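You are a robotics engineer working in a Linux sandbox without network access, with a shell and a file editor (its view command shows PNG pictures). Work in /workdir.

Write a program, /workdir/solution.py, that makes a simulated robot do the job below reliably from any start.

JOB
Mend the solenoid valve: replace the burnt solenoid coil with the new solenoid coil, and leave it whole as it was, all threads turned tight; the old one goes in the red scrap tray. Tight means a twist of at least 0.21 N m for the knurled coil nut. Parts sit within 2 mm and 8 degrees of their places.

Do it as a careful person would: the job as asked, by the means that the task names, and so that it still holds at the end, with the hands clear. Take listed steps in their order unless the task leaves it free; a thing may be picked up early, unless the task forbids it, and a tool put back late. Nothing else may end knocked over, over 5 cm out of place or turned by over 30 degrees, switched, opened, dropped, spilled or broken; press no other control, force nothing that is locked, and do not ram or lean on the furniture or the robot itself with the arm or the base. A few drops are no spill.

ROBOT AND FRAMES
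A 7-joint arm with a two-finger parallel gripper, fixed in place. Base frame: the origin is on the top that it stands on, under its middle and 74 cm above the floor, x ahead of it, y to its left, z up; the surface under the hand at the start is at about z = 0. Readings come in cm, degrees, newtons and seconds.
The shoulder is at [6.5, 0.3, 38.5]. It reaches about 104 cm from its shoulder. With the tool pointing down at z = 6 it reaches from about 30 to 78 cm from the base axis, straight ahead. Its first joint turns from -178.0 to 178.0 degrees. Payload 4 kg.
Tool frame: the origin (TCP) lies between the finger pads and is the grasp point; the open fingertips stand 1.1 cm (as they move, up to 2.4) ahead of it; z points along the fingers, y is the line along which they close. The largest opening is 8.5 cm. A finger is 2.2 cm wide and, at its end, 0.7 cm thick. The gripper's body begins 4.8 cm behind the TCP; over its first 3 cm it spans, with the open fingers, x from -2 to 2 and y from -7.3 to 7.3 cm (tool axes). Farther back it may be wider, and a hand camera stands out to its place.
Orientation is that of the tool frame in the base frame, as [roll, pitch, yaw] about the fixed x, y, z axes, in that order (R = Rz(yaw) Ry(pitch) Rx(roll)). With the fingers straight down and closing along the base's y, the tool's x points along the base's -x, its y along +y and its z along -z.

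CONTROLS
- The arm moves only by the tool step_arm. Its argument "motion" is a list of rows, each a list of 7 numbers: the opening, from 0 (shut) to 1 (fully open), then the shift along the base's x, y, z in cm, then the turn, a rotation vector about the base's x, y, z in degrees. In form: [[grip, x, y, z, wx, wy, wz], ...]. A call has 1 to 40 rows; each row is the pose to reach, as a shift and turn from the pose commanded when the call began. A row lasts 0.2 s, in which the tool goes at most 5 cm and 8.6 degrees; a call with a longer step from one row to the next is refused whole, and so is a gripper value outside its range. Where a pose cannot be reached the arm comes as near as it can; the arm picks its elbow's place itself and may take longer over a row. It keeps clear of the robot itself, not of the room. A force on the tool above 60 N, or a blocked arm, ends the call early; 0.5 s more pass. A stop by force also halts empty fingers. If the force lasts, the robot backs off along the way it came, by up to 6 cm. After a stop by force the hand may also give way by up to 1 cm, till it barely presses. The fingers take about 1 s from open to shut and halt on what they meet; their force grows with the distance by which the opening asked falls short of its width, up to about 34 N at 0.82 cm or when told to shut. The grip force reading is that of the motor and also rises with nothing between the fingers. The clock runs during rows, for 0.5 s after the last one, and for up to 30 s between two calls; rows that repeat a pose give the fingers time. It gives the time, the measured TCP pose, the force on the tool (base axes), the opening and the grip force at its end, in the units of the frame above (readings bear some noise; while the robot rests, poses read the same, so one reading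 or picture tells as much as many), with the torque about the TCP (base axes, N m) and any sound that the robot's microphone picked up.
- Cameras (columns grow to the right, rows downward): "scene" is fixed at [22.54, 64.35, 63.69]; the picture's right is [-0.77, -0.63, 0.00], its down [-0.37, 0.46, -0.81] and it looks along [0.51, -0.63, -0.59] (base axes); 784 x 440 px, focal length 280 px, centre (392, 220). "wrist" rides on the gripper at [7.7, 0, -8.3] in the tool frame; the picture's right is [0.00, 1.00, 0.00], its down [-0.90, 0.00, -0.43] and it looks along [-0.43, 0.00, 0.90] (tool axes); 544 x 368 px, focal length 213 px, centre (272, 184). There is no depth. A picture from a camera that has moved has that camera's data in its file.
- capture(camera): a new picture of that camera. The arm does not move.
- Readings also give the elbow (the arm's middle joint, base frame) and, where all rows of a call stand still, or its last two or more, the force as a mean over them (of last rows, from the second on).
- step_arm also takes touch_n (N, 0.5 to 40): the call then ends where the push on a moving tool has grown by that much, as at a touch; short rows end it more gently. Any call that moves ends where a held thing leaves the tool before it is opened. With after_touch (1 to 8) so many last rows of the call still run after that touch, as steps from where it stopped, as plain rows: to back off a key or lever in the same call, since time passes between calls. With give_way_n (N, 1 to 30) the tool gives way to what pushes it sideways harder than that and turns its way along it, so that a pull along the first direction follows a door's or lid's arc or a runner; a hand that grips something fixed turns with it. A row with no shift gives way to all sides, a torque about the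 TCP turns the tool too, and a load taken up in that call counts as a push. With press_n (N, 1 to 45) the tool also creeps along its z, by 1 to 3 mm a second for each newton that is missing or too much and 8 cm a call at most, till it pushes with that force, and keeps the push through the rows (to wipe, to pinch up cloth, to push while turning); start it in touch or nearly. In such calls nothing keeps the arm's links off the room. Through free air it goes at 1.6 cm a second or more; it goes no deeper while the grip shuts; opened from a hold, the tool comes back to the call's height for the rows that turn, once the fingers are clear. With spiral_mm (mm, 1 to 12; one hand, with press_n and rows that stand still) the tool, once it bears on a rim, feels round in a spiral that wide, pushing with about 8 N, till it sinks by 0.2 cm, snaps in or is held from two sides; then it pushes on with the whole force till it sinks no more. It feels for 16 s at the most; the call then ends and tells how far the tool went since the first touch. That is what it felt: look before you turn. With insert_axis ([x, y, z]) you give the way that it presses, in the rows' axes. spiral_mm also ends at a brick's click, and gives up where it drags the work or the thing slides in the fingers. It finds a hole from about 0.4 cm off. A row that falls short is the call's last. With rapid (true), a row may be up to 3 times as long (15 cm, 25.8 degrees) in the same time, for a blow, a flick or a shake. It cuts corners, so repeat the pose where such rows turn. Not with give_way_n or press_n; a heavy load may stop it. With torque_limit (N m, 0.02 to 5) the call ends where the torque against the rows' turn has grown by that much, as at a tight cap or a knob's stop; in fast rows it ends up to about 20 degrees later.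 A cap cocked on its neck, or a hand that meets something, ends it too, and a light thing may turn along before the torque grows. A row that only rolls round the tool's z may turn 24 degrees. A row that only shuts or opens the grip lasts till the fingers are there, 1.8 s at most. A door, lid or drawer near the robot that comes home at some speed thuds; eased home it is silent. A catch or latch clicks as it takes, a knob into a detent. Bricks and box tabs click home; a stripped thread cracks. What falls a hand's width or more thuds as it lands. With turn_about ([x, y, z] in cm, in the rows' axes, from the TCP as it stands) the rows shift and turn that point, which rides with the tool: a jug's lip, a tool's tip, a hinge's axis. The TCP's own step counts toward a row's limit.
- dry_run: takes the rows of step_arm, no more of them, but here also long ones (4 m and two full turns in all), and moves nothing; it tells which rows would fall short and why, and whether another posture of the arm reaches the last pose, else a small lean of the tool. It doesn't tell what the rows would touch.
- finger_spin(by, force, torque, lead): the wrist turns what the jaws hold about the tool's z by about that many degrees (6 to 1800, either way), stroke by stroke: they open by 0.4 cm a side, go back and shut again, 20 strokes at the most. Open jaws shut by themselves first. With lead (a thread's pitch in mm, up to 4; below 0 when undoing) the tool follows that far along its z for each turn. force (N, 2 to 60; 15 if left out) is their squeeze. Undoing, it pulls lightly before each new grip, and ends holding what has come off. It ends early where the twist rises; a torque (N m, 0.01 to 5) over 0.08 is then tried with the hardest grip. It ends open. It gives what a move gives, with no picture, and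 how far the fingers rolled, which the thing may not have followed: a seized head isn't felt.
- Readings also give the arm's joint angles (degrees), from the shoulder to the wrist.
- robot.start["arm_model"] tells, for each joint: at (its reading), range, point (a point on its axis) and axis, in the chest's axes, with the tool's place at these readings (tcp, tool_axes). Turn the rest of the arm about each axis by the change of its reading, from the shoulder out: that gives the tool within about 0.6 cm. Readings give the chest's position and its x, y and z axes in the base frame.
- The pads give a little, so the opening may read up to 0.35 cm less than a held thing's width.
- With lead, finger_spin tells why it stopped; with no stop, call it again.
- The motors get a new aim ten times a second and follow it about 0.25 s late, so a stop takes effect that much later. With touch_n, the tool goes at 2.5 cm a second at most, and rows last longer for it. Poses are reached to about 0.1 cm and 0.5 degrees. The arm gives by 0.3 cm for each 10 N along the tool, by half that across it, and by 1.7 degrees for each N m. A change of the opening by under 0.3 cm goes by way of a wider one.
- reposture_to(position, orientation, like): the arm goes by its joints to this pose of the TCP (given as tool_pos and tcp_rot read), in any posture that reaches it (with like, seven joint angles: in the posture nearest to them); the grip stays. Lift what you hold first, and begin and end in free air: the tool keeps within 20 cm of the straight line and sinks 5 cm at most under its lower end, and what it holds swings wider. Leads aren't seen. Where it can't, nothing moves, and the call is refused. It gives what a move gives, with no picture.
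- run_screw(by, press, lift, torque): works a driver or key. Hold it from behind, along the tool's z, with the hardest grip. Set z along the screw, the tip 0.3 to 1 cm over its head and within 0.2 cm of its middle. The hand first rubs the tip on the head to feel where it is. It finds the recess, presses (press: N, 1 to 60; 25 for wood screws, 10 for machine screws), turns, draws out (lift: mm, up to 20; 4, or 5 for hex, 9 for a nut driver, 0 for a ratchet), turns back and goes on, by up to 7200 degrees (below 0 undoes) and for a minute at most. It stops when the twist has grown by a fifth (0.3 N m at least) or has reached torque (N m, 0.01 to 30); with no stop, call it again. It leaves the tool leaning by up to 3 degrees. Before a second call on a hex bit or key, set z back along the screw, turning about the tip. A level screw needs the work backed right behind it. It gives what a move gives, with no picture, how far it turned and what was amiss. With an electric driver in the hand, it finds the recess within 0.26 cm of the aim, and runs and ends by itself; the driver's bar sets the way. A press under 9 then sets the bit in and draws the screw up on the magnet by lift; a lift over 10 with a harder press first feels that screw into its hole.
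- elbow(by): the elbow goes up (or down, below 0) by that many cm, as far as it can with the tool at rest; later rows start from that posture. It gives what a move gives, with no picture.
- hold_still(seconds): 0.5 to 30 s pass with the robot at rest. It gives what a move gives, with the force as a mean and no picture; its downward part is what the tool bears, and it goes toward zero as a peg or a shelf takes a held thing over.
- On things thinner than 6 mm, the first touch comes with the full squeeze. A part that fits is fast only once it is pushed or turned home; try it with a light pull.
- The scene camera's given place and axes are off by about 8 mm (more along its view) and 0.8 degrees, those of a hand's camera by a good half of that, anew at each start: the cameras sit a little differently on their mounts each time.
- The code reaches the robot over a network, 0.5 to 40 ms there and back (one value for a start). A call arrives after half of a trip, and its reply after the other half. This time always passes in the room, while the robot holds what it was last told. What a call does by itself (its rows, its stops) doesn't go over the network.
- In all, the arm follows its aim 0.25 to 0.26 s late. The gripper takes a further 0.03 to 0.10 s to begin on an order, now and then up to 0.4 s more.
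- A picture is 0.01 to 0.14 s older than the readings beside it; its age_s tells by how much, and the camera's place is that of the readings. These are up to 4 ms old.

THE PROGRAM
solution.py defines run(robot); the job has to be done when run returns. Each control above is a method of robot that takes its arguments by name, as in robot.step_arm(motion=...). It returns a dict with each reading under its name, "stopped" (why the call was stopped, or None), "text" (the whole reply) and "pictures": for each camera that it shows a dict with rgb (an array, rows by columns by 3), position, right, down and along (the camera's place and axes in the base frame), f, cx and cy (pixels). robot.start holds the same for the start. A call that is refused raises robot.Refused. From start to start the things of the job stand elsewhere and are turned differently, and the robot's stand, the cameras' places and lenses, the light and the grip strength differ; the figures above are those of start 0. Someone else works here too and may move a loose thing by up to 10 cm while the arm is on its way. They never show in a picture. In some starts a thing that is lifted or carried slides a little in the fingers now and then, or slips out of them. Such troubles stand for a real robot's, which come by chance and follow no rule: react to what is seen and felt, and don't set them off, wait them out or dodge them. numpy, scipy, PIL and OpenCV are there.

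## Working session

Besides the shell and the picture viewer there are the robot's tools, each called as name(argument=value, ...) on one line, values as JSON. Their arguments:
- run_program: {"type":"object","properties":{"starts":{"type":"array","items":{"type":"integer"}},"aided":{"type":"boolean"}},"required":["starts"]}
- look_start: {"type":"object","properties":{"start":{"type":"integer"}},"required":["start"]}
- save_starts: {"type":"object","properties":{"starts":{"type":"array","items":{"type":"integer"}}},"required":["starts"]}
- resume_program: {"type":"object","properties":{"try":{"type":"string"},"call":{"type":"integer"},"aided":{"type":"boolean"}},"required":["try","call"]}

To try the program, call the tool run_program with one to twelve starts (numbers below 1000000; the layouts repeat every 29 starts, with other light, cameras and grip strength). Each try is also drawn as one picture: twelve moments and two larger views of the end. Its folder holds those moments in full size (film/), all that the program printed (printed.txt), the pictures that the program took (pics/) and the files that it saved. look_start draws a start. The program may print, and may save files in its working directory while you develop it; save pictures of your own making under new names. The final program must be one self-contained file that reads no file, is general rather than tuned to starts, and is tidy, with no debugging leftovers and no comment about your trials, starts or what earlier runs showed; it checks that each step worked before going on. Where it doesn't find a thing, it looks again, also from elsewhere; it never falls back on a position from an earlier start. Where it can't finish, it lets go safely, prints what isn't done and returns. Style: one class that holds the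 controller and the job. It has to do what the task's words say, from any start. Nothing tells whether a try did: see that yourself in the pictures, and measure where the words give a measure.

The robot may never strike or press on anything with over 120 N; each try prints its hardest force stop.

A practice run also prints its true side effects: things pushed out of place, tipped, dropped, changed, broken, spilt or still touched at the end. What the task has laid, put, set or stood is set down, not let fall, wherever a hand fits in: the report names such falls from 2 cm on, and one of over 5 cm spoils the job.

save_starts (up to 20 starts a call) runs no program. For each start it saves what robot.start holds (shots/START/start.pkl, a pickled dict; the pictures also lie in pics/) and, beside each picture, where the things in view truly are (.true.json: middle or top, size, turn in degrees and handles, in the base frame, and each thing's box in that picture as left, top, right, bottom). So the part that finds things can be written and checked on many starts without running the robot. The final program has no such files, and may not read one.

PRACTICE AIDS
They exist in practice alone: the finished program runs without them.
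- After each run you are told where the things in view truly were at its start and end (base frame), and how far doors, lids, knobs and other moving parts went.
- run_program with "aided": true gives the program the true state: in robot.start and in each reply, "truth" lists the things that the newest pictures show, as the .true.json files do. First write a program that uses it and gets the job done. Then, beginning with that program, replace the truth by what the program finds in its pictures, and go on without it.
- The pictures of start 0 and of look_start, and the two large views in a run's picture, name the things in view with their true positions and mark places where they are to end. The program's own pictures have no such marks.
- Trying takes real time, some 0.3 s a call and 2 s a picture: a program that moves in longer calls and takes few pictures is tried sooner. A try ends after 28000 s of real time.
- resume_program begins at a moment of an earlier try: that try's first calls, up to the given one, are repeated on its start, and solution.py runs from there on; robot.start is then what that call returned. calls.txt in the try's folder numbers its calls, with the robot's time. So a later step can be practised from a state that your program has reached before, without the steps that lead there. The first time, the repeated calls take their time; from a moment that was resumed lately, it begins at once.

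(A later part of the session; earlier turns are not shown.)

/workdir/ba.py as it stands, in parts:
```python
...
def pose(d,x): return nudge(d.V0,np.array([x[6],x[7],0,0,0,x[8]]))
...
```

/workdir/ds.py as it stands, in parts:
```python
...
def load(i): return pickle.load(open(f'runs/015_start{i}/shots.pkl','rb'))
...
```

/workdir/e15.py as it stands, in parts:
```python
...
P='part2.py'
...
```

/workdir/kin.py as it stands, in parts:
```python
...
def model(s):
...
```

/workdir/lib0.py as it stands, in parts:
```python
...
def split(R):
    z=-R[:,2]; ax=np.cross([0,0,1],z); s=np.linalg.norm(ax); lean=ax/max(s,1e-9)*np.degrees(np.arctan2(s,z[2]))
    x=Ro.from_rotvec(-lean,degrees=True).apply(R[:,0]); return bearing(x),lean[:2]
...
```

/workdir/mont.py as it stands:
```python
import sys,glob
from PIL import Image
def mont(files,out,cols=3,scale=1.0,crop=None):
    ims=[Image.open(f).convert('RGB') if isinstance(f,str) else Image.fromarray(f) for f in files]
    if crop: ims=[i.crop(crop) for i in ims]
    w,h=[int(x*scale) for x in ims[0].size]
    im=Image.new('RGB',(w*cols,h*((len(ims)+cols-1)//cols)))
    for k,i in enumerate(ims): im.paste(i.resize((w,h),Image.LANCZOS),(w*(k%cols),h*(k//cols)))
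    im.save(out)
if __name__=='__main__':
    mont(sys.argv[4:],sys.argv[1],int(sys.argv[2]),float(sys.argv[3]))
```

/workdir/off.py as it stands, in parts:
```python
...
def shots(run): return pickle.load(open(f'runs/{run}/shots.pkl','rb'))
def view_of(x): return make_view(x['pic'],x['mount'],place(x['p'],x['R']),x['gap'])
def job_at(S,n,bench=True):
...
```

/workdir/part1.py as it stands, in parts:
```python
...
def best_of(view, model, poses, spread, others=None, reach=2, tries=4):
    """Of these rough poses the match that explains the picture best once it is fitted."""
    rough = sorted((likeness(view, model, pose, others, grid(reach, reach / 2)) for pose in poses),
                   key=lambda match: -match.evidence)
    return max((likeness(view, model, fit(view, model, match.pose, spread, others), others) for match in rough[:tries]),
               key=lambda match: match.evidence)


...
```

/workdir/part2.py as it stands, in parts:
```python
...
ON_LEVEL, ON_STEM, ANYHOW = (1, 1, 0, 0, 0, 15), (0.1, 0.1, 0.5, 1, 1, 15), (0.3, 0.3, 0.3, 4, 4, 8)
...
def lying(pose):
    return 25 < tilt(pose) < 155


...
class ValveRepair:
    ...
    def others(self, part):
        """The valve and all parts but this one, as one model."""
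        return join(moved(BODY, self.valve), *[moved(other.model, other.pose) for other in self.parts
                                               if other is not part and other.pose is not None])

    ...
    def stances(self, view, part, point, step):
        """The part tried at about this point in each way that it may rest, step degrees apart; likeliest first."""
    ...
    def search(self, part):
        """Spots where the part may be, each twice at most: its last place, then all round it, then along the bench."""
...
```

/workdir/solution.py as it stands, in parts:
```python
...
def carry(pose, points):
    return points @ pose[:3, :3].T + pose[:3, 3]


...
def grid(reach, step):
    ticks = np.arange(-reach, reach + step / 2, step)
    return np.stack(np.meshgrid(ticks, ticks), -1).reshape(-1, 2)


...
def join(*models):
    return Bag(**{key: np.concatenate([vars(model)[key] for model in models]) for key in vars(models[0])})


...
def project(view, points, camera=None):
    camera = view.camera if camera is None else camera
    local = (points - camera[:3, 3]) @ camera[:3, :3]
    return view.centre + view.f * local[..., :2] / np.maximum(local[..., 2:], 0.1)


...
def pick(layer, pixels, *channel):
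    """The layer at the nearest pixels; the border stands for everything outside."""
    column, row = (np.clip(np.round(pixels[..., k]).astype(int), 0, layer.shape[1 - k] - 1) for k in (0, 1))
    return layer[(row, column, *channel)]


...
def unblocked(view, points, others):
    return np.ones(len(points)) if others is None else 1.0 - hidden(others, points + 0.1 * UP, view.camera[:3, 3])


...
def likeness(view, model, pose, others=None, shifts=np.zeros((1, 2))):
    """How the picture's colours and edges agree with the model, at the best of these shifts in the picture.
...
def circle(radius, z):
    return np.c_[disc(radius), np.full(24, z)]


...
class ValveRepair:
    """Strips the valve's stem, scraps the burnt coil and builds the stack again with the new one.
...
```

```bash
cd /workdir; for s in 172 174 175 176 178 179 183; do echo "== $s"; awk '/put_on\(sound/{f=1} f' runs/054_start$s/log.txt | grep -E 'find\(|take\(|!!|choose|clasp\(sound|gauge' | sed -e 's/  */ /g' | cut -c1-170 | head -9; done; echo; grep -E 'find\(|take\(|!!|choose' runs/054_start177/log.txt | sed -e 's/  */ /g' | cut -c1-170 | tail -60
```

```text
== 172
 549.4 find(sound coil) -> [91.26 27.97 2.1 ]y-79t90
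 561.2 take(sound coil) -> [91.06 28.01 7.12]y-80t90
 561.2 choose() -> [87.56 27.28 2.84]y11t128 
 569.5 clasp(sound coil) -> [87.37 27.28 2.86]y10t128 F[-0.4, -0.4, 0.8] T0.02 g4.07 35.3 q[30, 81, 18, 60, -4, -10, -19]
 573.2 gauge() -> True [91.17 28.04 6.86]y-78t90 grip [ 1.6 -0.01 3.7 ]y105t142 gap 4.07
 573.2 choose() -> [35.36 31.3 6.41]y42t150 
 589.0 find(sound coil) -> [35.3 31.2 2.14]y-63t0
 592.4 take(sound coil) -> [35.31 31.21 7.07]y-63t0
 592.4 choose() -> [35.3 31.2 3.79]y-63t180 
== 174
 440.2 find(sound coil) -> [ 67.14 -66.35 2.1 ]y-127t90
 454.6 take(sound coil) -> [ 66.94 -66.27 7.08]y-127t90
 454.6 choose() -> [ 64.2 -64.13 2.95]y-37t135 
 465.4 clasp(sound coil) -> [ 64.02 -64.09 2.93]y-37t135 F[0.1, -0.1, -0.2] T-0.02 g4.08 31.8 q[-58, 82, -17, 51, -5, 6, 30]
 469.5 gauge() -> True [ 67.04 -66.36 6.79]y-126t91 grip [1.9 0.01 3.49]y102t134 gap 4.08
 469.5 choose() -> [ 41.08 -38.05 6.6 ]y-43t150 
 483.1 find(sound coil) -> [ 41.65 -38.45 2.14]y-145t0
 486.6 take(sound coil) -> [ 41.67 -38.43 7.05]y-145t0
 486.6 choose() -> [ 41.65 -38.45 3.79]y-145t180 
== 175
 426.3 find(sound coil) -> [62.37 68.37 2.1 ]y-38t90
 440.4 take(sound coil) -> [62.24 68.26 7.11]y-39t90
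 440.4 choose() -> [60.19 65.54 3.05]y52t142 
 452.0 clasp(sound coil) -> [60.1 65.48 3.09]y52t142 F[-0.3, -0.3, 0.5] T-0.03 g4.07 38.0 q[53, 78, 8, 50, -30, 15, 24]
 456.1 gauge() -> True [62.29 68.26 6.84]y-38t88 grip [2.1 0.03 3.25]y102t130 gap 4.07
 456.1 choose() -> [49.81 9.99 6.57]y11t150 
 472.2 find(sound coil) -> [50.98 10.32 2.14]y-92t0
 475.6 take(sound coil) -> [51.02 10.43 7.08]y-91t0
 475.6 choose() -> [50.98 10.32 3.79]y-92t180 
== 176
 431.8 find(sound coil) -> [27. 88.31 2.1 ]y165t90
 445.3 take(sound coil) -> [26.95 88.04 7.13]y165t90
 445.3 choose() -> [26.8 87.48 2.95]y77t135 
 458.6 clasp(sound coil) -> [26.76 87.28 2.56]y77t135 F[-0.1, 0.2, -0.1] T-0.03 g5.25 43.9 q[77, 85, 3, 39, -8, 11, 6]
 462.7 gauge() -> True [27.53 88.04 7.1 ]y167t87 grip [0.41 0.6 1.1 ]y-101t138 gap 5.25
 462.7 choose() -> [34.66 43.53 3.69]y51t150 
 477.0 find(sound coil) -> [35.32 43.28 2.14]y156t0
 480.8 take(sound coil) -> [35.32 43.07 7.07]y156t0
 480.8 choose() -> [35.32 43.28 3.79]y156t180 
== 178
 485.7 find(sound coil) -> [ 81.69 -46.81 2.1 ]y-117t90
 497.6 take(sound coil) -> [ 81.6 -46.74 7.15]y-117t90
 497.6 choose() -> [ 78.5 -45.21 3.05]y-27t142 
 508.2 clasp(sound coil) -> [ 78.41 -45.12 3.02]y-27t143 F[-0.4, 0.0, 0.6] T-0.04 g4.08 35.9 q[-32, 79, 3, 48, -21, 17, 24]
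 513.4 gauge() -> True [ 81.65 -46.74 7.06]y-115t90 grip [ 2.26 -0.02 3. ]y101t127 gap 4.08
 513.4 choose() -> [ 40.65 -37.71 6.5 ]y-43t150 
 527.3 find(sound coil) -> [ 41.44 -38.27 2.14]y-139t0
 530.8 take(sound coil) -> [ 41.51 -38.35 6.94]y-139t0
 530.8 choose() -> [ 41.44 -38.27 3.79]y-139t180 
== 179
 411.4 find(sound coil) -> [88.37 41.38 2.1 ]y-26t90
 426.9 take(sound coil) -> [88.5 41.15 7.29]y-27t90
 426.9 choose() -> [86.46 38.34 3.55]y82t136 
 438.0 clasp(sound coil) -> [86.45 38.21 3.57]y81t136 F[-0.8, -0.6, 0.0] T-0.01 g4.06 37.1 q[16, 86, -22, 39, 12, 16, 53]
 441.6 gauge() -> True [88.53 41.16 7.08]y-25t89 grip [ 1.83 -0.06 3.58]y120t128 gap 4.06
 441.6 choose() -> [56.21 9.97 6.77]y10t150 
 455.8 find(sound coil) -> [57.6 10.52 2.14]y-114t0
 459.3 take(sound coil) -> [57.51 10.48 7.13]y-114t0
 459.3 choose() -> [57.6 10.52 3.79]y-114t180 
== 183
 455.1 put_on(sound coil) -> !!InterruptedError('the sound coil slipped out of the fingers') 
 455.1 fetch(sound coil) -> !!InterruptedError('the sound coil slipped out of the fingers') 
 455.1 find(sound coil) -> [ 5.04 90.89 2.1 ]y5t90
 471.1 take(sound coil) -> [ 4.9 90.76 7.09]y5t90
 471.1 choose() -> [ 5.39 87.14 2.84]y95t128 
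 480.3 clasp(sound coil) -> [ 5.3 86.89 2.86]y96t128 F[-0.3, 0.1, -0.3] T-0.02 g4.06 41.9 q[84, 81, -10, 57, 10, -9, 4]
 484.0 gauge() -> True [ 4.84 90.9 6.76]y6t90 grip [ 1.57 -0.05 3.77]y103t142 gap 4.06
 484.0 choose() -> [-0.96 52.53 6.47]y91t150 
 497.7 find(sound coil) -> [-1.1 52.47 2.14]y-13t0

 498.3 find(spacer) -> [41.11 45.99 0.46]y4t0
 500.8 take(spacer) -> !!InterruptedError('the spacer slipped out of the fingers') [41.06 46.04 5.4 ]y4t0
 500.8 choose() -> [41.11 45.99 2.45]y-0t180 
 509.5 move() -> !!InterruptedError('the spacer slipped out of the fingers') [41.07 46.05 7.44]y-1t180 F[-0.2, -0.3, 0.7] T0.05 g0.02 35.6 q[48, 59, -8, 77, 11, 46, -61]
 515.6 find(spacer) -> [41.08 46.09 0.46]y7t0
 523.2 take(spacer) -> [41.04 46.19 5.54]y8t0
 523.2 choose() -> [41.08 46.09 2.45]y-0t180 
 557.3 find(sound coil) -> [32.02 52.04 2.14]y-0t0
 559.0 take(sound coil) -> [32.01 52.06 7.23]y0t0
 559.0 choose() -> [32.02 52.04 3.79]y-0t180 
 591.9 screw_on() -> !!InterruptedError('the coil nut is no longer where it was') 
 591.9 fetch(coil nut) -> !!InterruptedError('the coil nut is no longer where it was') 
 591.9 find(coil nut) -> [ 5.52 59.47 1.5 ]y176t90
 803.1 take(coil nut) -> !!InterruptedError('the coil nut is no longer where it was') [ 5.52 59.47 1.5 ]y176t90
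 803.1 choose() -> [ 5.42 59.48 2.7 ]y-4t180 
 820.6 screw_on() -> !!InterruptedError('the coil nut is no longer where it was') 
 820.6 fetch(coil nut) -> !!InterruptedError('the coil nut is no longer where it was') 
 820.6 find(coil nut) -> [ 2.4 32.39 1.5 ]y-179t90
1071.8 take(coil nut) -> !!InterruptedError('the coil nut is no longer where it was') [ 2.4 32.39 1.5 ]y-179t90
1071.8 choose() -> [ 3.45 32.41 2.69]y1t150 
1087.5 screw_on() -> !!InterruptedError('the coil nut is no longer where it was') 
1087.5 fetch(coil nut) -> !!InterruptedError('the coil nut is no longer where it was') 
1087.5 find(coil nut) -> [ 1.02 32.17 1.5 ]y178t90
1119.9 take(coil nut) -> !!InterruptedError('the coil nut is no longer where it was') [ 1.02 32.17 1.5 ]y178t90
1119.9 choose() -> [ 0.92 32.18 2.7 ]y-2t180 
1135.4 screw_on() -> !!InterruptedError('the coil nut is no longer where it was') 
1135.4 fetch(coil nut) -> !!InterruptedError('the coil nut is no longer where it was') 
1135.4 find(coil nut) -> [-1.33 32.73 1.5 ]y-6t90
1166.5 take(coil nut) -> !!InterruptedError('the coil nut is no longer where it was') [-1.33 32.73 1.5 ]y-6t90
1166.5 choose() -> [-1.43 32.74 2.7 ]y-6t180 
1179.7 screw_on() -> !!InterruptedError('the hand met something on its way down') 
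1179.7 fetch(coil nut) -> !!InterruptedError('the hand met something on its way down') 
1179.7 find(coil nut) -> [-3.42 32.13 1.5 ]y-177t90
1196.4 take(coil nut) -> !!InterruptedError('the hand met something on its way down') [-3.42 32.13 1.5 ]y-177t90
1196.4 choose() -> [-4.05 32.11 2.66]y-177t165 
1207.5 screw_on() -> !!InterruptedError('the coil nut is no longer where it was') 
1207.5 fetch(coil nut) -> !!InterruptedError('the coil nut is no longer where it was') 
1207.5 find(coil nut) -> [-1.74 33.86 1.5 ]y167t90
1253.8 take(coil nut) -> !!InterruptedError('the coil nut is no longer where it was') [-1.74 33.86 1.5 ]y167t90
1253.8 choose() -> [-1.84 33.89 2.7 ]y-13t180 
1270.2 screw_on() -> !!InterruptedError('the coil nut is no longer where it was') 
1270.2 fetch(coil nut) -> !!InterruptedError('the coil nut is no longer where it was') 
1270.2 find(coil nut) -> [-15.55 53.3 1.5 ]y-10t90
1352.5 take(coil nut) -> !!InterruptedError('the coil nut is no longer where it was') [-15.55 53.3 1.5 ]y-10t90
1352.5 choose() -> [-16.17 53.41 2.66]y170t165 
1368.0 screw_on() -> !!InterruptedError('the hand met something on its way down') 
1368.0 fetch(coil nut) -> !!InterruptedError('the hand met something on its way down') 
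1368.0 find(coil nut) -> [-16.39 56.21 1.5 ]y2t90
1386.1 take(coil nut) -> !!InterruptedError('the hand met something on its way down') [-16.39 56.21 1.5 ]y2t90
1386.1 choose() -> [-17.02 56.18 2.66]y-178t165 
1397.1 screw_on() -> !!InterruptedError('the hand met something on its way down') 
1397.1 fetch(coil nut) -> !!InterruptedError('the hand met something on its way down') 
1397.1 find(coil nut) -> [-15.99 54.2 1.5 ]y-4t90
1413.0 take(coil nut) -> !!InterruptedError('the hand met something on its way down') [-15.99 54.2 1.5 ]y-4t90
1413.0 choose() -> [-16.62 54.24 2.66]y-4t165 
1432.0 screw_on() -> !!InterruptedError('the hand met something on its way down') 
1432.0 fetch(coil nut) -> !!InterruptedError('the hand met something on its way down') 
1432.0 find(coil nut) -> [-16.26 55.54 1.5 ]y3t90
1447.7 take(coil nut) -> !!InterruptedError('the hand met something on its way down') [-16.26 55.54 1.5 ]y3t90
1447.7 choose() -> [-17.28 55.06 3.36]y170t142 
```

```bash
cd /workdir; grep -E 'close_look|slipped' runs/054_start177/log.txt | sed -e 's/  */ /g' | cut -c1-150 | awk '!/-> view/' | head -70
```

```text
 35.2 close_look(scrap tray,[16.27 79.95 0. ]) -> q1.14/c1.00@[16. 79.85 0. ]y-180t0 
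 44.2 close_look(new coil,[33.06 37.63 2.14]) -> q1.13/c0.90@[33.06 37.69 2.14]y8t0 
 48.6 take_off(coil nut) -> !!InterruptedError('the coil nut slipped out of the fingers') 
 183.7 park() -> !!InterruptedError('the coil nut slipped out of the fingers') 
 211.3 close_look(coil nut,[-7.64 68.26 1.5 ]) -> q0.00/c0.85@[-7.48 68.85 1.5 ]y0t0 
 242.4 close_look(coil nut,[18.47 56.8 5.82]) -> q0.56/c0.86@[17.04 56.98 5.17]y0t0 
 246.7 close_look(coil nut,[19.56 56.81 5.82]) -> q0.00/c0.97@[16.84 56.81 5.82]y0t0 
 254.0 close_look(coil nut,[18.93 49.91 5.82]) -> q0.44/c0.73@[17.1 49.24 5.17]y0t0 
 269.8 close_look(coil nut,[17.06 56.96 5.17]) -> q0.00/c0.38@[16.99 57.72 5.82]y0t0 
 284.2 close_look(coil nut,[-9.13 67.72 1.5 ]) -> q0.00/c0.79@[-8.35 68.91 1.5 ]y0t0 
 293.9 close_look(coil nut,[-8.77 66.81 1.5 ]) -> q0.00/c0.55@[-9.2 68.2 1.5]y0t0 
 298.7 close_look(coil nut,[-9.06 64.62 1.5 ]) -> q0.00/c0.20@[-8.96 67.98 1.5 ]y0t0 
 368.5 close_look(scrap tray,[16. 79.85 0. ]) -> q1.13/c1.00@[16.05 79.84 0. ]y-180t0 
 393.9 close_look(scrap tray,[16.05 79.84 0. ]) -> q1.12/c1.00@[16.1 79.82 0. ]y0t0 
 412.3 close_look(scrap tray,[16.1 79.82 0. ]) -> q1.06/c0.85@[16.08 79.79 0. ]y-180t0 
 415.9 close_look(burnt coil,[16.06 79.79 3.14]) -> q0.85/c0.53@[16.12 79.14 2.54]y79t0 
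 420.4 close_look(new coil,[33.06 37.69 2.14]) -> q1.12/c0.93@[33.12 37.76 2.14]y8t0 
 498.3 put_on(spacer) -> !!InterruptedError('the spacer slipped out of the fingers') 
 498.3 fetch(spacer) -> !!InterruptedError('the spacer slipped out of the fingers') 
 498.3 close_look(spacer,[40.97 45.92 0.44]) -> q1.16/c1.00@[41.11 45.99 0.46]y4t0 
 500.8 take(spacer) -> !!InterruptedError('the spacer slipped out of the fingers') [41.06 46.04 5.4 ]y4t0
 509.5 move() -> !!InterruptedError('the spacer slipped out of the fingers') [41.07 46.05 7.44]y-1t180 F[-0.2, -0.3, 0.7] T0.05 g0.02 35.6 q[48, 59, -
 519.6 close_look(spacer,[41.11 46.12 0.46]) -> q1.15/c1.00@[41.08 46.09 0.46]y7t0 
 557.3 close_look(sound coil,[32.04 52.08 2.17]) -> q1.11/c0.94@[32.02 52.04 2.14]y-0t0 
 600.4 close_look(coil nut,[16.91 56.98 5.17]) -> q0.00/c0.33@[17. 57.72 5.82]y0t0 
 616.6 close_look(coil nut,[17.65 56.59 5.17]) -> q0.52/c0.74@[17.03 56.98 5.17]y0t0 
 626.7 close_look(coil nut,[18.27 49.51 5.82]) -> q0.00/c0.46@[16.37 49.31 5.82]y0t180 
 638.4 close_look(coil nut,[-7.82 68.33 0.85]) -> q0.00/c0.87@[-7.63 68.84 1.5 ]y0t0 
 663.9 close_look(coil nut,[16.89 49.19 5.82]) -> q0.00/c0.17@[16.1 49.21 5.82]y0t0 
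 691.2 close_look(coil nut,[18.85 56.7 5.82]) -> q0.60/c0.95@[17.12 56.94 5.17]y0t0 
 694.9 close_look(coil nut,[18.6 49.52 5.82]) -> q0.00/c0.94@[16.76 49.29 5.82]y0t0 
 702.2 close_look(coil nut,[-7.18 68.43 1.5 ]) -> q0.00/c0.94@[-7.66 68.86 1.5 ]y0t0 
 719.9 close_look(coil nut,[19.88 56.51 5.17]) -> q0.38/c0.39@[16.85 57.01 5.17]y0t0 
 721.8 close_look(coil nut,[-9.33 65.97 1.5 ]) -> q0.00/c0.52@[-9.28 68.11 1.5 ]y0t0 
 765.0 close_look(coil nut,[ 3.28 60.22 0.85]) -> q0.67/c0.13@[ 5.52 59.47 1.5 ]y176t90 
 785.7 close_look(coil nut,[-9.2 67.79 1.5 ]) -> q0.00/c0.78@[-9.28 66.93 1.5 ]y0t0 
 789.2 close_look(coil nut,[-10.19 55.87 1.5 ]) -> q0.00/c0.92@[-10.17 56.09 1.5 ]y0t0 
 801.3 close_look(coil nut,[-8.98 65.26 1.5 ]) -> q0.00/c0.51@[-9.34 66.59 1.5 ]y0t0 
 820.6 close_look(coil nut,[ 5.52 59.47 1.5 ]) -> q0.69/c0.29@[ 3.79 60.76 1.5 ]y-172t90 
 855.6 close_look(coil nut,[ 1.32 28.52 1.5 ]) -> q0.00/c0.16@[ 1.28 29. 1.5 ]y0t0 
 908.2 close_look(coil nut,[19.89 55.8 5.82]) -> q0.00/c0.61@[17.16 57.65 5.82]y0t0 
 994.5 close_look(coil nut,[18.74 56.87 5.17]) -> q0.00/c0.23@[16.22 56.85 5.82]y0t0 
 998.4 close_look(coil nut,[-4.39 27.9 0.85]) -> q0.00/c0.25@[-2.05 29.18 1.5 ]y0t0 
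1037.0 close_look(coil nut,[-12.65 29.12 1.5 ]) -> q0.00/c0.53@[-12.49 28.83 1.5 ]y0t0 
1057.5 close_look(coil nut,[-1.09 33.11 1.5 ]) -> q0.76/c0.22@[ 2.4 32.39 1.5 ]y-179t90 
1087.5 close_look(coil nut,[ 2.4 32.39 1.5 ]) -> q0.75/c0.21@[ 1.02 32.17 1.5 ]y178t90 
1135.4 close_look(coil nut,[ 1.02 32.17 1.5 ]) -> q0.78/c0.56@[-1.33 32.73 1.5 ]y-6t90 
1179.7 close_look(coil nut,[-1.33 32.73 1.5 ]) -> q0.73/c0.42@[-3.42 32.13 1.5 ]y-177t90 
1228.9 close_look(coil nut,[16.35 55.31 5.82]) -> q0.43/c0.57@[16.99 56.85 5.17]y0t0 
1234.3 close_look(coil nut,[16.16 48.83 5.82]) -> q0.00/c0.32@[16.21 49.26 5.82]y0t180 
1236.4 close_look(coil nut,[-4.36 34.6 1.5 ]) -> q0.83/c0.39@[-1.74 33.86 1.5 ]y167t90 
1298.4 close_look(coil nut,[16.28 55.36 5.82]) -> q0.00/c0.55@[16.48 56.73 5.82]y0t0 
1303.3 close_look(coil nut,[16.18 49.02 5.82]) -> q0.00/c0.26@[16.2 49.27 5.82]y0t180 
1315.7 close_look(coil nut,[-24.13 54.65 0.85]) -> q0.00/c0.12@[-23.1 57.07 1.5 ]y0t180 
1336.1 close_look(coil nut,[-16.05 54.51 1.5 ]) -> q0.91/c0.52@[-15.55 53.3 1.5 ]y-10t90 
1368.0 close_look(coil nut,[-15.55 53.3 1.5 ]) -> q0.90/c0.59@[-16.39 56.21 1.5 ]y2t90 
1397.1 close_look(coil nut,[-16.39 56.21 1.5 ]) -> q0.91/c0.54@[-15.99 54.2 1.5 ]y-4t90 
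1432.0 close_look(coil nut,[-15.99 54.2 1.5 ]) -> q0.75/c0.48@[-16.26 55.54 1.5 ]y3t90 
```

View /workdir/runs/054_start177/film.png

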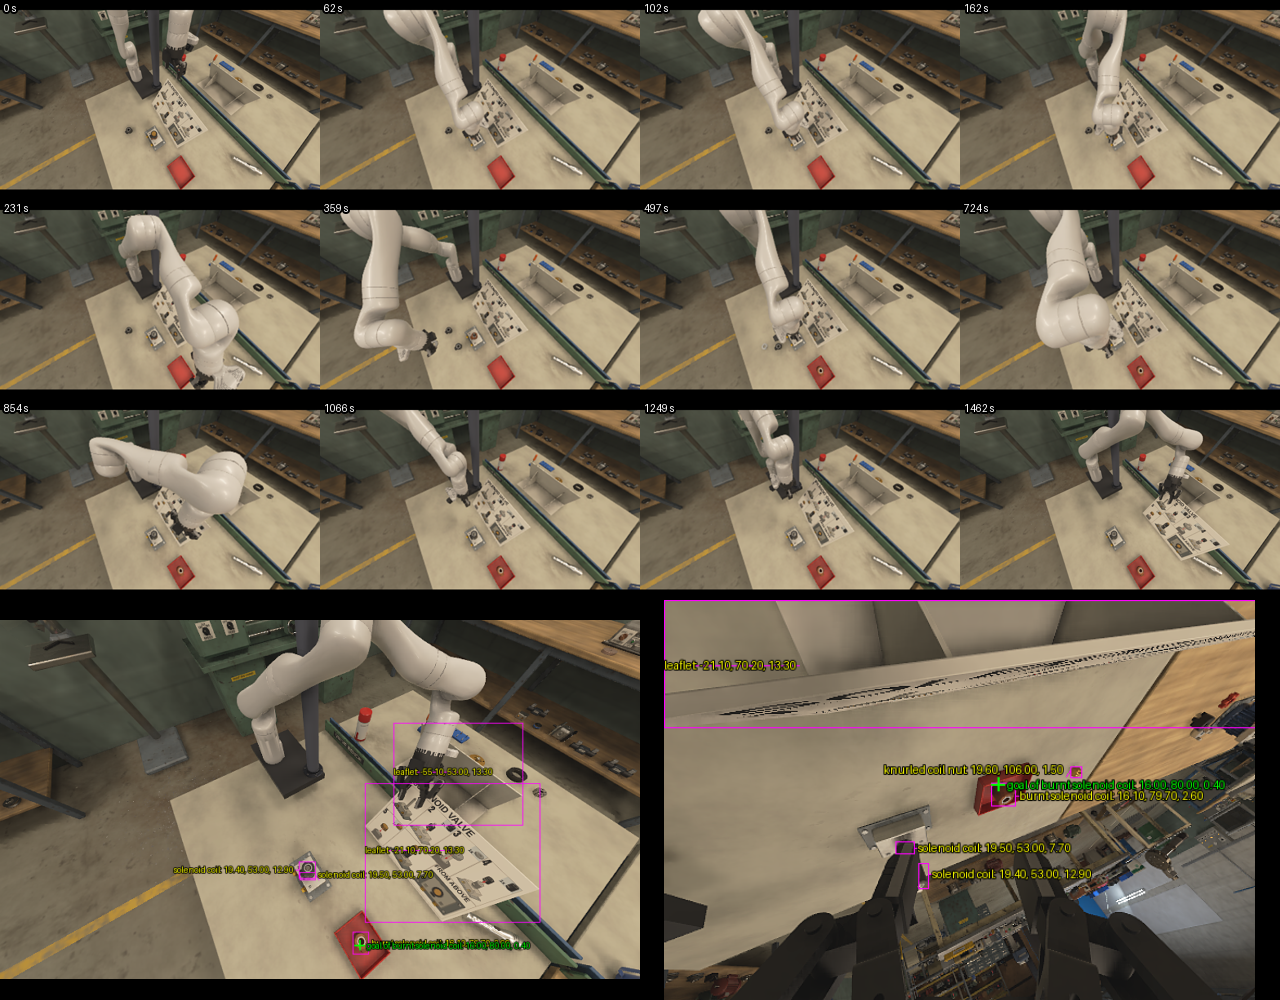

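```bash
cd /workdir; ls runs | sed 's/_start.*//' | uniq -c | tail -22 | tr '\n' ' '; cat > par.py <<'E'
from off import *
import re,glob,sys,os
from multiprocessing import Pool
NAMES={'coil nut':'nut','sound coil':'upper','spacer':'spacer','burnt coil':'burnt','new coil':'new'}
def cases(run):
    L=open(f'runs/{run}/log.txt').read().split('\n'); out=[]
    ind=lambda l: len(l[7:])-len(l[7:].lstrip())
    for i,l in enumerate(L):
        m=re.search(r'close_look\(([a-z ]+),.*-> q([\d.]+)/c([-\d.]+)@\[(.*?)\]y(-?\d+)t(\d+)',l)
        if not m or m[1] not in NAMES or float(m[2])<0.55: continue
        ns=[]
        for k in L[i+1:]:
            if not k or ind(k)<=ind(l): break
            if re.search(r' #\d+$',k): ns.append(int(k.split('#')[1]))
        if len(ns)==3: out.append((NAMES[m[1]],float(m[2]),np.array(m[4].split(),float),ns))
    return out
def work(run):
    cs=cases(run); res=[]
    if not cs: return res
    S=shots(run)
    for name,q,p,ns in cs:
        job,v=job_at(S,ns[0],False); part=getattr(job,name); part.fell=True; others=job.others(part)
        poses=[m.pose for m in job.stances(v,part,p,15) if lying(m.pose)][:10]
        if not poses: continue
        m=best_of(v,part.model,poses,ON_LEVEL,others,tries=10)
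        key={'nut':'knurled','burnt':'burnt','upper':'solenoid coil','new':'solenoid coil','spacer':'coil spacer'}[name]
        T=[t for n in ns for t in (S[n]['truth'] or []) if t['name'].startswith(key) and 'centre' in t]
        d=min([np.linalg.norm(np.array(t['centre'])-p) for t in T],default=99)
        res.append(dict(run=run,name=name,q=q,pose=m.pose,d=d,shots=[S[n] for n in ns]))
    return res
if __name__=='__main__':
    runs=[r.split('/')[1] for r in sorted(glob.glob('runs/0[3-9]*/shots.pkl'))]
    with Pool(os.cpu_count()) as P: R=sum(P.map(work,runs,1),[])
    pickle.dump(R,open('par.pkl','wb')); print(len(R), sum(r['d']>1.5 for r in R), sum(r['name']=='nut' for r in R))
E
nproc; time python3 par.py
```

```text
      1 033       1 034       1 035      12 036      12 037      12 038      12 039       8 040      12 041      12 042       1 043       4 044      10 045       1 046       1 047       8 048      12 049      12 050      12 051      12 052       2 053      12 054 2
94 32 45
real	1m11.096s
user	2m12.208s
sys	0m2.512s
```

```bash
cd /workdir; md5sum solution.py final_v8.py; cat > par2.py <<'E'
from off import *
R=pickle.load(open('par.pkl','rb'))
ims=[]
for r in sorted(R,key=lambda r:(r['name']!='nut',r['d']>1.5)):
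    job=ValveRepair(Bag(start=None)); job.valve=r['shots'][0]['valve']
    for p in job.parts+[job.tray]: p.pose=r['shots'][0]['poses'][p.name]
    part=getattr(job,r['name']); others=job.others(part); row=[]
    for x in r['shots']:
        v=view_of(x); m=likeness(v,part.model,r['pose'],others,grid(2,1))
        pts=carry(m.pose,part.model.spot)
        vis=(pick(v.free,project(v,pts))*unblocked(v,pts,others)).mean()
        on=(pick(v.tones,project(v,pts),part.tones[0])>0).mean()
        rd=(pick(v.tones,project(v,m.pose[:3,3]+circle(part.radius*1.6,0)),part.tones[0])>0).mean()
        row.append(f'q{m.quality:5.2f} c{m.colour:5.2f} on{on:.2f} rd{rd:.2f} v{vis:.1f}')
    print(r['run'][:3]+r['run'][9:],r['name'][:3],f"{r['q']:.2f} d{min(r['d'],9):.1f}",' | '.join(row))
E
python3 par2.py
```

```text
494a1d5cdffa2d1891f0fe040b657e8e  solution.py
494a1d5cdffa2d1891f0fe040b657e8e  final_v8.py
03897 nut 0.69 d0.1 q 0.48 c 0.79 on0.77 rd0.00 v1.0 | q 0.62 c 0.65 on0.82 rd0.00 v1.0 | q 0.55 c 0.34 on0.70 rd0.00 v1.0
03897 nut 0.74 d0.1 q 0.52 c 0.81 on0.83 rd0.00 v1.0 | q 0.61 c 0.62 on0.79 rd0.00 v1.0 | q 0.52 c 0.29 on0.61 rd0.00 v1.0
045127 nut 0.67 d0.1 q 0.46 c 0.77 on0.89 rd0.00 v1.0 | q 0.77 c 0.76 on0.86 rd0.00 v1.0 | q 0.68 c 0.55 on0.75 rd0.00 v1.0
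045127 nut 0.83 d0.1 q 0.61 c 0.80 on0.85 rd0.00 v1.0 | q 0.76 c 0.80 on0.87 rd0.00 v1.0 | q 0.66 c 0.55 on0.79 rd0.00 v1.0
045128 nut 0.76 d0.2 q 0.55 c 0.76 on0.51 rd0.00 v1.0 | q 0.65 c 0.62 on0.83 rd0.00 v1.0 | q 0.65 c 0.67 on0.83 rd0.00 v1.0
045129 nut 0.73 d0.1 q 0.51 c 0.83 on0.84 rd0.00 v1.0 | q 0.69 c 0.71 on0.83 rd0.00 v1.0 | q 0.62 c 0.37 on0.64 rd0.00 v1.0
045129 nut 0.69 d0.2 q 0.50 c 0.75 on0.67 rd0.00 v1.0 | q 0.54 c 0.36 on0.74 rd0.00 v1.0 | q 0.63 c 0.68 on0.84 rd0.00 v1.0
045129 nut 0.68 d0.1 q 0.47 c 0.80 on0.85 rd0.00 v1.0 | q 0.63 c 0.47 on0.67 rd0.00 v1.0 | q 0.70 c 0.75 on0.86 rd0.00 v1.0
045129 nut 0.67 d0.1 q 0.45 c 0.80 on0.82 rd0.00 v1.0 | q 0.65 c 0.67 on0.81 rd0.00 v1.0 | q 0.58 c 0.36 on0.62 rd0.00 v1.0
045131 nut 0.80 d0.1 q 0.59 c 0.82 on0.69 rd0.00 v1.0 | q 0.63 c 0.76 on0.85 rd0.00 v1.0 | q 0.70 c 0.82 on0.93 rd0.00 v1.0
045132 nut 0.73 d0.1 q 0.51 c 0.83 on0.81 rd0.00 v1.0 | q 0.85 c 0.89 on0.91 rd0.00 v1.0 | q 0.69 c 0.60 on0.74 rd0.00 v1.0
048126 nut 0.76 d0.1 q 0.55 c 0.85 on0.74 rd0.00 v1.0 | q 0.65 c 0.80 on0.90 rd0.00 v1.0 | q 0.55 c 0.68 on0.89 rd0.00 v1.0
048130 nut 0.80 d0.1 q 0.60 c 0.78 on0.57 rd0.00 v1.0 | q 0.65 c 0.59 on0.78 rd0.00 v1.0 | q 0.69 c 0.71 on0.88 rd0.00 v1.0
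048133 nut 0.81 d0.2 q 0.61 c 0.85 on0.59 rd0.00 v1.0 | q 0.70 c 0.76 on0.88 rd0.00 v1.0 | q 0.65 c 0.71 on0.87 rd0.00 v1.0
048133 nut 0.75 d0.1 q 0.55 c 0.79 on0.54 rd0.00 v1.0 | q 0.65 c 0.69 on0.89 rd0.00 v1.0 | q 0.68 c 0.73 on0.86 rd0.00 v1.0
048135 nut 0.77 d0.2 q 0.55 c 0.77 on0.59 rd0.00 v1.0 | q 0.62 c 0.62 on0.84 rd0.00 v1.0 | q 0.60 c 0.67 on0.87 rd0.00 v1.0
048136 nut 0.67 d0.2 q 0.52 c 0.71 on0.85 rd0.00 v1.0 | q 0.73 c 0.63 on0.85 rd0.00 v1.0 | q 0.44 c 0.52 on0.74 rd0.00 v1.0
048136 nut 0.72 d0.1 q 0.55 c 0.73 on0.79 rd0.00 v1.0 | q 0.72 c 0.72 on0.89 rd0.00 v1.0 | q 0.44 c 0.48 on0.75 rd0.00 v1.0
048136 nut 0.69 d0.1 q 0.47 c 0.66 on0.80 rd0.00 v1.0 | q 0.47 c 0.37 on0.67 rd0.00 v1.0 | q 0.75 c 0.69 on0.85 rd0.00 v1.0
048136 nut 0.74 d0.0 q 0.50 c 0.65 on0.53 rd0.00 v1.0 | q 0.53 c 0.53 on0.78 rd0.00 v1.0 | q 0.75 c 0.69 on0.89 rd0.00 v1.0
048137 nut 0.78 d0.2 q 0.55 c 0.84 on0.75 rd0.00 v1.0 | q 0.66 c 0.69 on0.87 rd0.00 v1.0 | q 0.70 c 0.70 on0.85 rd0.00 v1.0
048139 nut 0.77 d0.1 q 0.55 c 0.83 on0.77 rd0.00 v1.0 | q 0.71 c 0.81 on0.86 rd0.00 v1.0 | q 0.68 c 0.58 on0.75 rd0.00 v1.0
03674 nut 0.72 d9.0 q 0.55 c 0.15 on0.00 rd0.00 v1.0 | q 0.05 c-0.06 on0.00 rd0.00 v0.5 | q-0.20 c-0.97 on0.00 rd0.00 v1.0
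03674 nut 0.84 d9.0 q 0.55 c 0.58 on0.00 rd0.00 v1.0 | q 0.08 c-0.03 on0.00 rd0.00 v1.0 | q-0.22 c-0.93 on0.00 rd0.00 v1.0
03674 nut 0.76 d9.0 q 0.44 c 0.45 on0.00 rd0.00 v1.0 | q 0.05 c-0.10 on0.00 rd0.00 v1.0 | q-0.28 c-0.94 on0.00 rd0.00 v1.0
049149 nut 0.56 d9.0 q 0.57 c 0.30 on0.00 rd0.00 v1.0 | q 0.04 c-0.05 on0.00 rd0.00 v0.4 | q-0.21 c-0.94 on0.00 rd0.00 v1.0
049151 nut 0.79 d9.0 q 0.78 c 0.95 on0.00 rd0.00 v1.0 | q 0.16 c 0.18 on0.00 rd0.00 v1.0 | q 0.29 c 0.24 on0.00 rd0.00 v1.0
049154 nut 0.66 d9.0 q 0.69 c 0.17 on0.00 rd0.00 v1.0 | q 0.06 c-0.08 on0.00 rd0.00 v1.0 | q 0.03 c-0.60 on0.00 rd0.00 v1.0
049154 nut 0.56 d9.0 q 0.58 c 0.99 on0.00 rd0.08 v1.0 | q 0.14 c 0.11 on0.00 rd0.00 v0.4 | q-0.24 c-1.00 on0.00 rd0.00 v1.0
049156 nut 0.84 d9.0 q 0.70 c 0.97 on0.98 rd0.25 v1.0 | q-0.25 c-0.75 on0.00 rd0.00 v1.0 | q-0.35 c-1.00 on0.00 rd0.00 v1.0
049161 nut 0.73 d9.0 q 0.59 c 0.65 on0.00 rd0.00 v1.0 | q 0.03 c-0.17 on0.00 rd0.00 v1.0 | q 0.32 c 0.36 on0.00 rd0.00 v1.0
049166 nut 0.86 d9.0 q 0.85 c 0.77 on0.00 rd0.00 v1.0 | q-0.31 c-0.87 on0.00 rd0.00 v1.0 | q-0.06 c-0.36 on0.00 rd0.00 v1.0
049169 nut 0.81 d9.0 q 0.82 c 0.79 on0.00 rd0.00 v1.0 | q-0.08 c-0.56 on0.00 rd0.00 v1.0 | q-0.17 c-0.57 on0.00 rd0.00 v1.0
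049171 nut 0.73 d9.0 q 0.73 c 0.88 on0.00 rd0.00 v1.0 | q 0.35 c 0.62 on0.12 rd0.08 v1.0 | q 0.67 c 0.82 on0.00 rd0.00 v1.0
054177 nut 0.67 d9.0 q 0.48 c 0.16 on0.35 rd0.00 v1.0 | q-0.31 c-0.99 on0.00 rd0.08 v1.0 | q-0.14 c-0.72 on0.00 rd0.00 v1.0
054177 nut 0.69 d9.0 q 0.47 c 0.35 on0.37 rd0.00 v1.0 | q-0.33 c-1.00 on0.00 rd0.12 v1.0 | q 0.00 c 0.00 on0.00 rd0.00 v0.0
054177 nut 0.76 d9.0 q 0.61 c 0.35 on0.43 rd0.00 v1.0 | q-0.16 c-0.44 on0.00 rd0.00 v1.0 | q 0.00 c 0.00 on0.00 rd0.00 v0.0
054177 nut 0.75 d9.0 q 0.56 c 0.34 on0.53 rd0.00 v1.0 | q-0.18 c-0.67 on0.00 rd0.00 v1.0 | q-0.35 c-0.91 on0.00 rd0.00 v0.9
054177 nut 0.78 d9.0 q 0.57 c 0.60 on0.47 rd0.00 v1.0 | q-0.37 c-1.00 on0.00 rd0.00 v1.0 | q-0.11 c-0.64 on0.00 rd0.00 v1.0
054177 nut 0.73 d9.0 q 0.53 c 0.55 on0.49 rd0.00 v1.0 | q-0.14 c-0.65 on0.00 rd0.00 v1.0 | q-0.33 c-1.00 on0.00 rd0.00 v1.0
054177 nut 0.83 d9.0 q 0.65 c 0.42 on0.53 rd0.00 v1.0 | q-0.10 c-0.71 on0.00 rd0.00 v1.0 | q-0.36 c-1.00 on0.00 rd0.00 v1.0
054177 nut 0.91 d9.0 q 0.72 c 0.57 on0.50 rd0.00 v1.0 | q-0.38 c-1.00 on0.00 rd0.00 v1.0 | q-0.28 c-0.84 on0.00 rd0.12 v1.0
054177 nut 0.90 d9.0 q 0.68 c 0.62 on0.54 rd0.00 v1.0 | q-0.33 c-1.00 on0.00 rd0.00 v1.0 | q 0.00 c-0.01 on0.00 rd0.00 v0.0
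054177 nut 0.91 d9.0 q 0.71 c 0.55 on0.51 rd0.00 v1.0 | q-0.32 c-1.00 on0.00 rd0.00 v1.0 | q-0.11 c-0.52 on0.01 rd0.17 v1.0
054177 nut 0.75 d9.0 q 0.56 c 0.52 on0.51 rd0.00 v1.0 | q-0.31 c-1.00 on0.00 rd0.00 v1.0 | q 0.00 c-0.00 on0.00 rd0.00 v0.0
03675 new 0.97 d0.4 q 0.97 c 0.97 on0.94 rd0.12 v0.9 | q 0.82 c 0.88 on0.97 rd0.42 v0.9 | q 0.59 c 0.51 on0.96 rd0.46 v0.9
03897 upp 1.03 d0.5 q 1.03 c 1.00 on1.00 rd0.00 v1.0 | q 0.70 c 0.58 on0.99 rd0.42 v1.0 | q 0.75 c 0.71 on0.69 rd0.29 v0.7
03897 upp 0.98 d0.5 q 0.98 c 0.98 on0.99 rd0.00 v1.0 | q 0.68 c 0.55 on0.98 rd0.46 v1.0 | q 0.81 c 0.77 on0.82 rd0.25 v0.9
040104 new 1.04 d0.5 q 1.04 c 0.96 on0.97 rd0.00 v1.0 | q 0.88 c 0.79 on0.95 rd0.33 v1.0 | q 0.53 c 0.42 on0.90 rd0.08 v0.9
040104 new 1.01 d0.6 q 1.01 c 0.93 on0.95 rd0.00 v1.0 | q 0.89 c 0.72 on0.92 rd0.17 v1.0 | q 0.65 c 0.44 on0.93 rd0.17 v1.0
040107 upp 0.96 d0.5 q 0.96 c 0.88 on0.97 rd0.08 v1.0 | q 0.63 c 0.53 on0.91 rd0.00 v0.9 | q 0.89 c 0.83 on0.94 rd0.17 v1.0
041115 upp 1.01 d0.5 q 1.01 c 0.92 on0.91 rd0.08 v1.0 | q 0.79 c 0.65 on0.87 rd0.17 v1.0 | q 0.88 c 0.82 on0.95 rd0.38 v1.0
041115 upp 0.96 d0.5 q 0.96 c 0.96 on0.90 rd0.04 v1.0 | q 0.77 c 0.61 on0.87 rd0.25 v1.0 | q 0.89 c 0.87 on0.95 rd0.42 v1.0
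041117 bur 0.93 d1.2 q 0.93 c 0.98 on0.56 rd0.04 v1.0 | q 0.38 c 0.41 on0.86 rd0.00 v1.0 | q 0.51 c 0.42 on0.88 rd0.04 v1.0
041117 bur 0.93 d0.5 q 0.92 c 1.00 on0.98 rd0.00 v1.0 | q 0.72 c 0.67 on0.64 rd0.12 v0.7 | q 0.62 c 0.53 on0.92 rd0.29 v1.0
041117 bur 0.65 d0.5 q 0.67 c 0.64 on0.81 rd0.00 v1.0 | q 0.76 c 0.76 on0.47 rd0.00 v1.0 | q 0.41 c 0.02 on0.47 rd0.17 v0.7
041117 bur 0.60 d0.6 q 0.61 c 0.88 on0.94 rd0.00 v1.0 | q 0.31 c 0.29 on0.82 rd0.08 v1.0 | q 0.21 c 0.22 on0.78 rd0.00 v1.0
041117 bur 0.66 d0.5 q 0.64 c 0.71 on0.83 rd0.00 v1.0 | q 0.70 c 0.86 on0.56 rd0.00 v1.0 | q 0.41 c 0.09 on0.69 rd0.17 v0.9
041117 bur 0.62 d0.2 q 0.60 c 0.84 on0.93 rd0.00 v1.0 | q 0.33 c 0.28 on0.88 rd0.00 v1.0 | q 0.19 c 0.16 on0.81 rd0.25 v1.0
041119 bur 0.94 d0.5 q 0.94 c 0.99 on0.99 rd0.04 v1.0 | q 0.67 c 0.55 on0.97 rd0.21 v1.0 | q 0.77 c 0.78 on0.72 rd0.08 v0.8
041119 bur 0.64 d0.6 q 0.64 c 0.91 on0.85 rd0.00 v1.0 | q 0.32 c 0.30 on0.63 rd0.00 v1.0 | q 0.39 c 0.39 on0.90 rd0.04 v1.0
041119 bur 0.64 d0.6 q 0.64 c 0.92 on0.90 rd0.00 v1.0 | q 0.39 c 0.38 on0.86 rd0.00 v1.0 | q 0.31 c 0.27 on0.60 rd0.00 v1.0
041119 new 0.93 d1.2 q 0.93 c 0.83 on0.94 rd0.00 v1.0 | q 0.41 c 0.26 on0.91 rd0.04 v1.0 | q 0.57 c 0.52 on0.67 rd0.21 v1.0
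041119 new 0.99 d0.5 q 0.99 c 0.94 on0.98 rd0.00 v1.0 | q 0.85 c 0.83 on0.96 rd0.38 v1.0 | q 0.58 c 0.44 on0.90 rd0.21 v0.9
041119 bur 0.62 d0.5 q 0.63 c 0.90 on0.87 rd0.00 v1.0 | q 0.37 c 0.23 on0.91 rd0.04 v1.0 | q 0.32 c 0.37 on0.82 rd0.00 v1.0
041119 bur 0.65 d0.5 q 0.65 c 0.90 on0.72 rd0.00 v1.0 | q 0.39 c 0.39 on0.86 rd0.00 v1.0 | q 0.34 c 0.27 on0.64 rd0.00 v1.0
041120 new 1.01 d0.6 q 1.01 c 0.84 on0.95 rd0.00 v1.0 | q 0.65 c 0.39 on0.85 rd0.50 v1.0 | q 0.83 c 0.74 on0.86 rd0.42 v1.0
045126 upp 1.08 d0.4 q 1.08 c 0.94 on0.95 rd0.00 v1.0 | q 0.71 c 0.49 on0.97 rd0.17 v1.0 | q 0.96 c 0.69 on0.90 rd0.25 v1.0
048126 upp 0.99 d0.5 q 0.99 c 0.89 on0.96 rd0.00 v1.0 | q 0.55 c 0.47 on0.92 rd0.42 v1.0 | q 0.79 c 0.73 on0.90 rd0.38 v1.0
048126 upp 1.00 d0.5 q 1.00 c 0.95 on0.98 rd0.04 v1.0 | q 0.73 c 0.53 on0.97 rd0.42 v1.0 | q 0.65 c 0.59 on0.49 rd0.00 v0.5
054172 upp 0.85 d0.4 q 0.84 c 0.81 on0.97 rd0.04 v1.0 | q 0.00 c 0.00 on0.00 rd0.00 v0.0 | q 0.91 c 0.88 on0.77 rd0.00 v1.0
054172 upp 0.83 d0.4 q 0.83 c 0.83 on0.97 rd0.04 v1.0 | q 0.00 c 0.00 on0.00 rd0.00 v0.0 | q 0.91 c 0.85 on0.80 rd0.00 v1.0
054174 upp 0.87 d0.5 q 0.87 c 0.88 on0.96 rd0.12 v1.0 | q 0.91 c 0.89 on0.97 rd0.00 v1.0 | q 0.94 c 0.76 on0.85 rd0.38 v1.0
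054174 upp 0.87 d0.5 q 0.87 c 0.87 on0.96 rd0.08 v1.0 | q 0.81 c 0.85 on0.93 rd0.00 v1.0 | q 0.95 c 0.77 on0.86 rd0.38 v1.0
054175 upp 0.94 d0.4 q 0.94 c 0.81 on0.93 rd0.17 v1.0 | q 0.96 c 0.87 on0.94 rd0.04 v1.0 | q 0.00 c 0.00 on0.00 rd0.00 v0.0
054175 upp 0.93 d0.5 q 0.93 c 0.81 on0.93 rd0.17 v1.0 | q 0.91 c 0.85 on0.94 rd0.00 v1.0 | q 0.00 c 0.00 on0.00 rd0.00 v0.0
054176 upp 0.98 d0.6 q 0.98 c 0.91 on0.97 rd0.12 v1.0 | q 0.86 c 0.92 on0.97 rd0.08 v1.0 | q 0.98 c 0.75 on0.84 rd0.42 v1.0
054176 upp 0.97 d0.5 q 0.98 c 0.89 on0.96 rd0.17 v1.0 | q 0.87 c 0.89 on0.93 rd0.08 v1.0 | q 0.94 c 0.72 on0.84 rd0.38 v1.0
054178 upp 0.91 d0.4 q 0.91 c 0.78 on0.92 rd0.12 v1.0 | q 0.94 c 0.87 on0.95 rd0.00 v1.0 | q 0.00 c 0.00 on0.00 rd0.00 v0.0
054178 upp 0.89 d0.5 q 0.89 c 0.76 on0.90 rd0.00 v1.0 | q 0.90 c 0.89 on0.93 rd0.00 v1.0 | q 0.00 c 0.00 on0.00 rd0.00 v0.0
054179 upp 0.84 d0.6 q 0.85 c 0.74 on0.90 rd0.08 v1.0 | q 0.76 c 0.75 on0.89 rd0.04 v1.0 | q 0.92 c 0.74 on0.92 rd0.25 v1.0
054179 upp 0.81 d0.6 q 0.81 c 0.75 on0.91 rd0.12 v1.0 | q 0.77 c 0.72 on0.84 rd0.08 v1.0 | q 0.91 c 0.73 on0.91 rd0.33 v1.0
054180 upp 0.92 d0.5 q 0.92 c 0.80 on0.95 rd0.38 v1.0 | q 0.90 c 0.90 on0.95 rd0.00 v1.0 | q 0.97 c 0.81 on0.94 rd0.38 v1.0
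054183 upp 0.89 d0.5 q 0.89 c 0.80 on0.92 rd0.00 v1.0 | q 0.83 c 0.77 on0.87 rd0.00 v1.0 | q 0.90 c 0.73 on0.92 rd0.33 v1.0
054183 upp 0.82 d0.4 q 0.91 c 0.79 on0.92 rd0.04 v1.0 | q 0.95 c 0.78 on0.95 rd0.42 v1.0 | q 0.86 c 0.77 on0.89 rd0.00 v1.0
050146 upp 0.75 d9.0 q 0.86 c 0.99 on0.98 rd0.75 v1.0 | q-0.11 c-0.34 on0.23 rd0.38 v1.0 | q 0.36 c 0.55 on0.53 rd0.71 v1.0
050147 upp 0.71 d9.0 q 0.56 c 0.40 on0.68 rd0.04 v1.0 | q 0.15 c 0.19 on0.52 rd0.12 v1.0 | q-0.16 c-0.54 on0.07 rd0.08 v1.0
050151 upp 0.66 d9.0 q 0.66 c 0.23 on0.34 rd0.08 v1.0 | q-0.02 c-0.19 on0.26 rd0.17 v1.0 | q-0.13 c-0.43 on0.18 rd0.25 v0.8
050151 upp 0.68 d9.0 q 0.68 c 0.23 on0.31 rd0.21 v1.0 | q-0.05 c-0.24 on0.21 rd0.17 v1.0 | q-0.12 c-0.37 on0.18 rd0.21 v0.9
050156 upp 0.63 d9.0 q 0.64 c 1.00 on0.84 rd0.71 v1.0 | q-0.17 c-0.25 on0.29 rd0.42 v1.0 | q 0.86 c 0.88 on0.58 rd0.71 v1.0
050161 upp 0.58 d9.0 q 0.57 c 0.44 on0.34 rd0.12 v1.0 | q 0.03 c-0.11 on0.15 rd0.33 v1.0 | q-0.07 c-0.39 on0.14 rd0.04 v1.0
050161 upp 0.59 d9.0 q 0.58 c 0.28 on0.32 rd0.21 v1.0 | q 0.23 c 0.15 on0.62 rd0.12 v1.0 | q-0.34 c-0.69 on0.05 rd0.04 v1.0
050166 upp 0.59 d9.0 q 0.58 c 0.09 on0.17 rd0.04 v1.0 | q-0.18 c-0.68 on0.00 rd0.00 v1.0 | q 0.13 c-0.04 on0.46 rd0.17 v1.0
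050171 upp 0.58 d9.0 q 0.56 c 0.06 on0.14 rd0.00 v1.0 | q 0.00 c 0.00 on0.00 rd0.00 v0.0 | q-0.04 c-0.33 on0.45 rd0.08 v1.0
```

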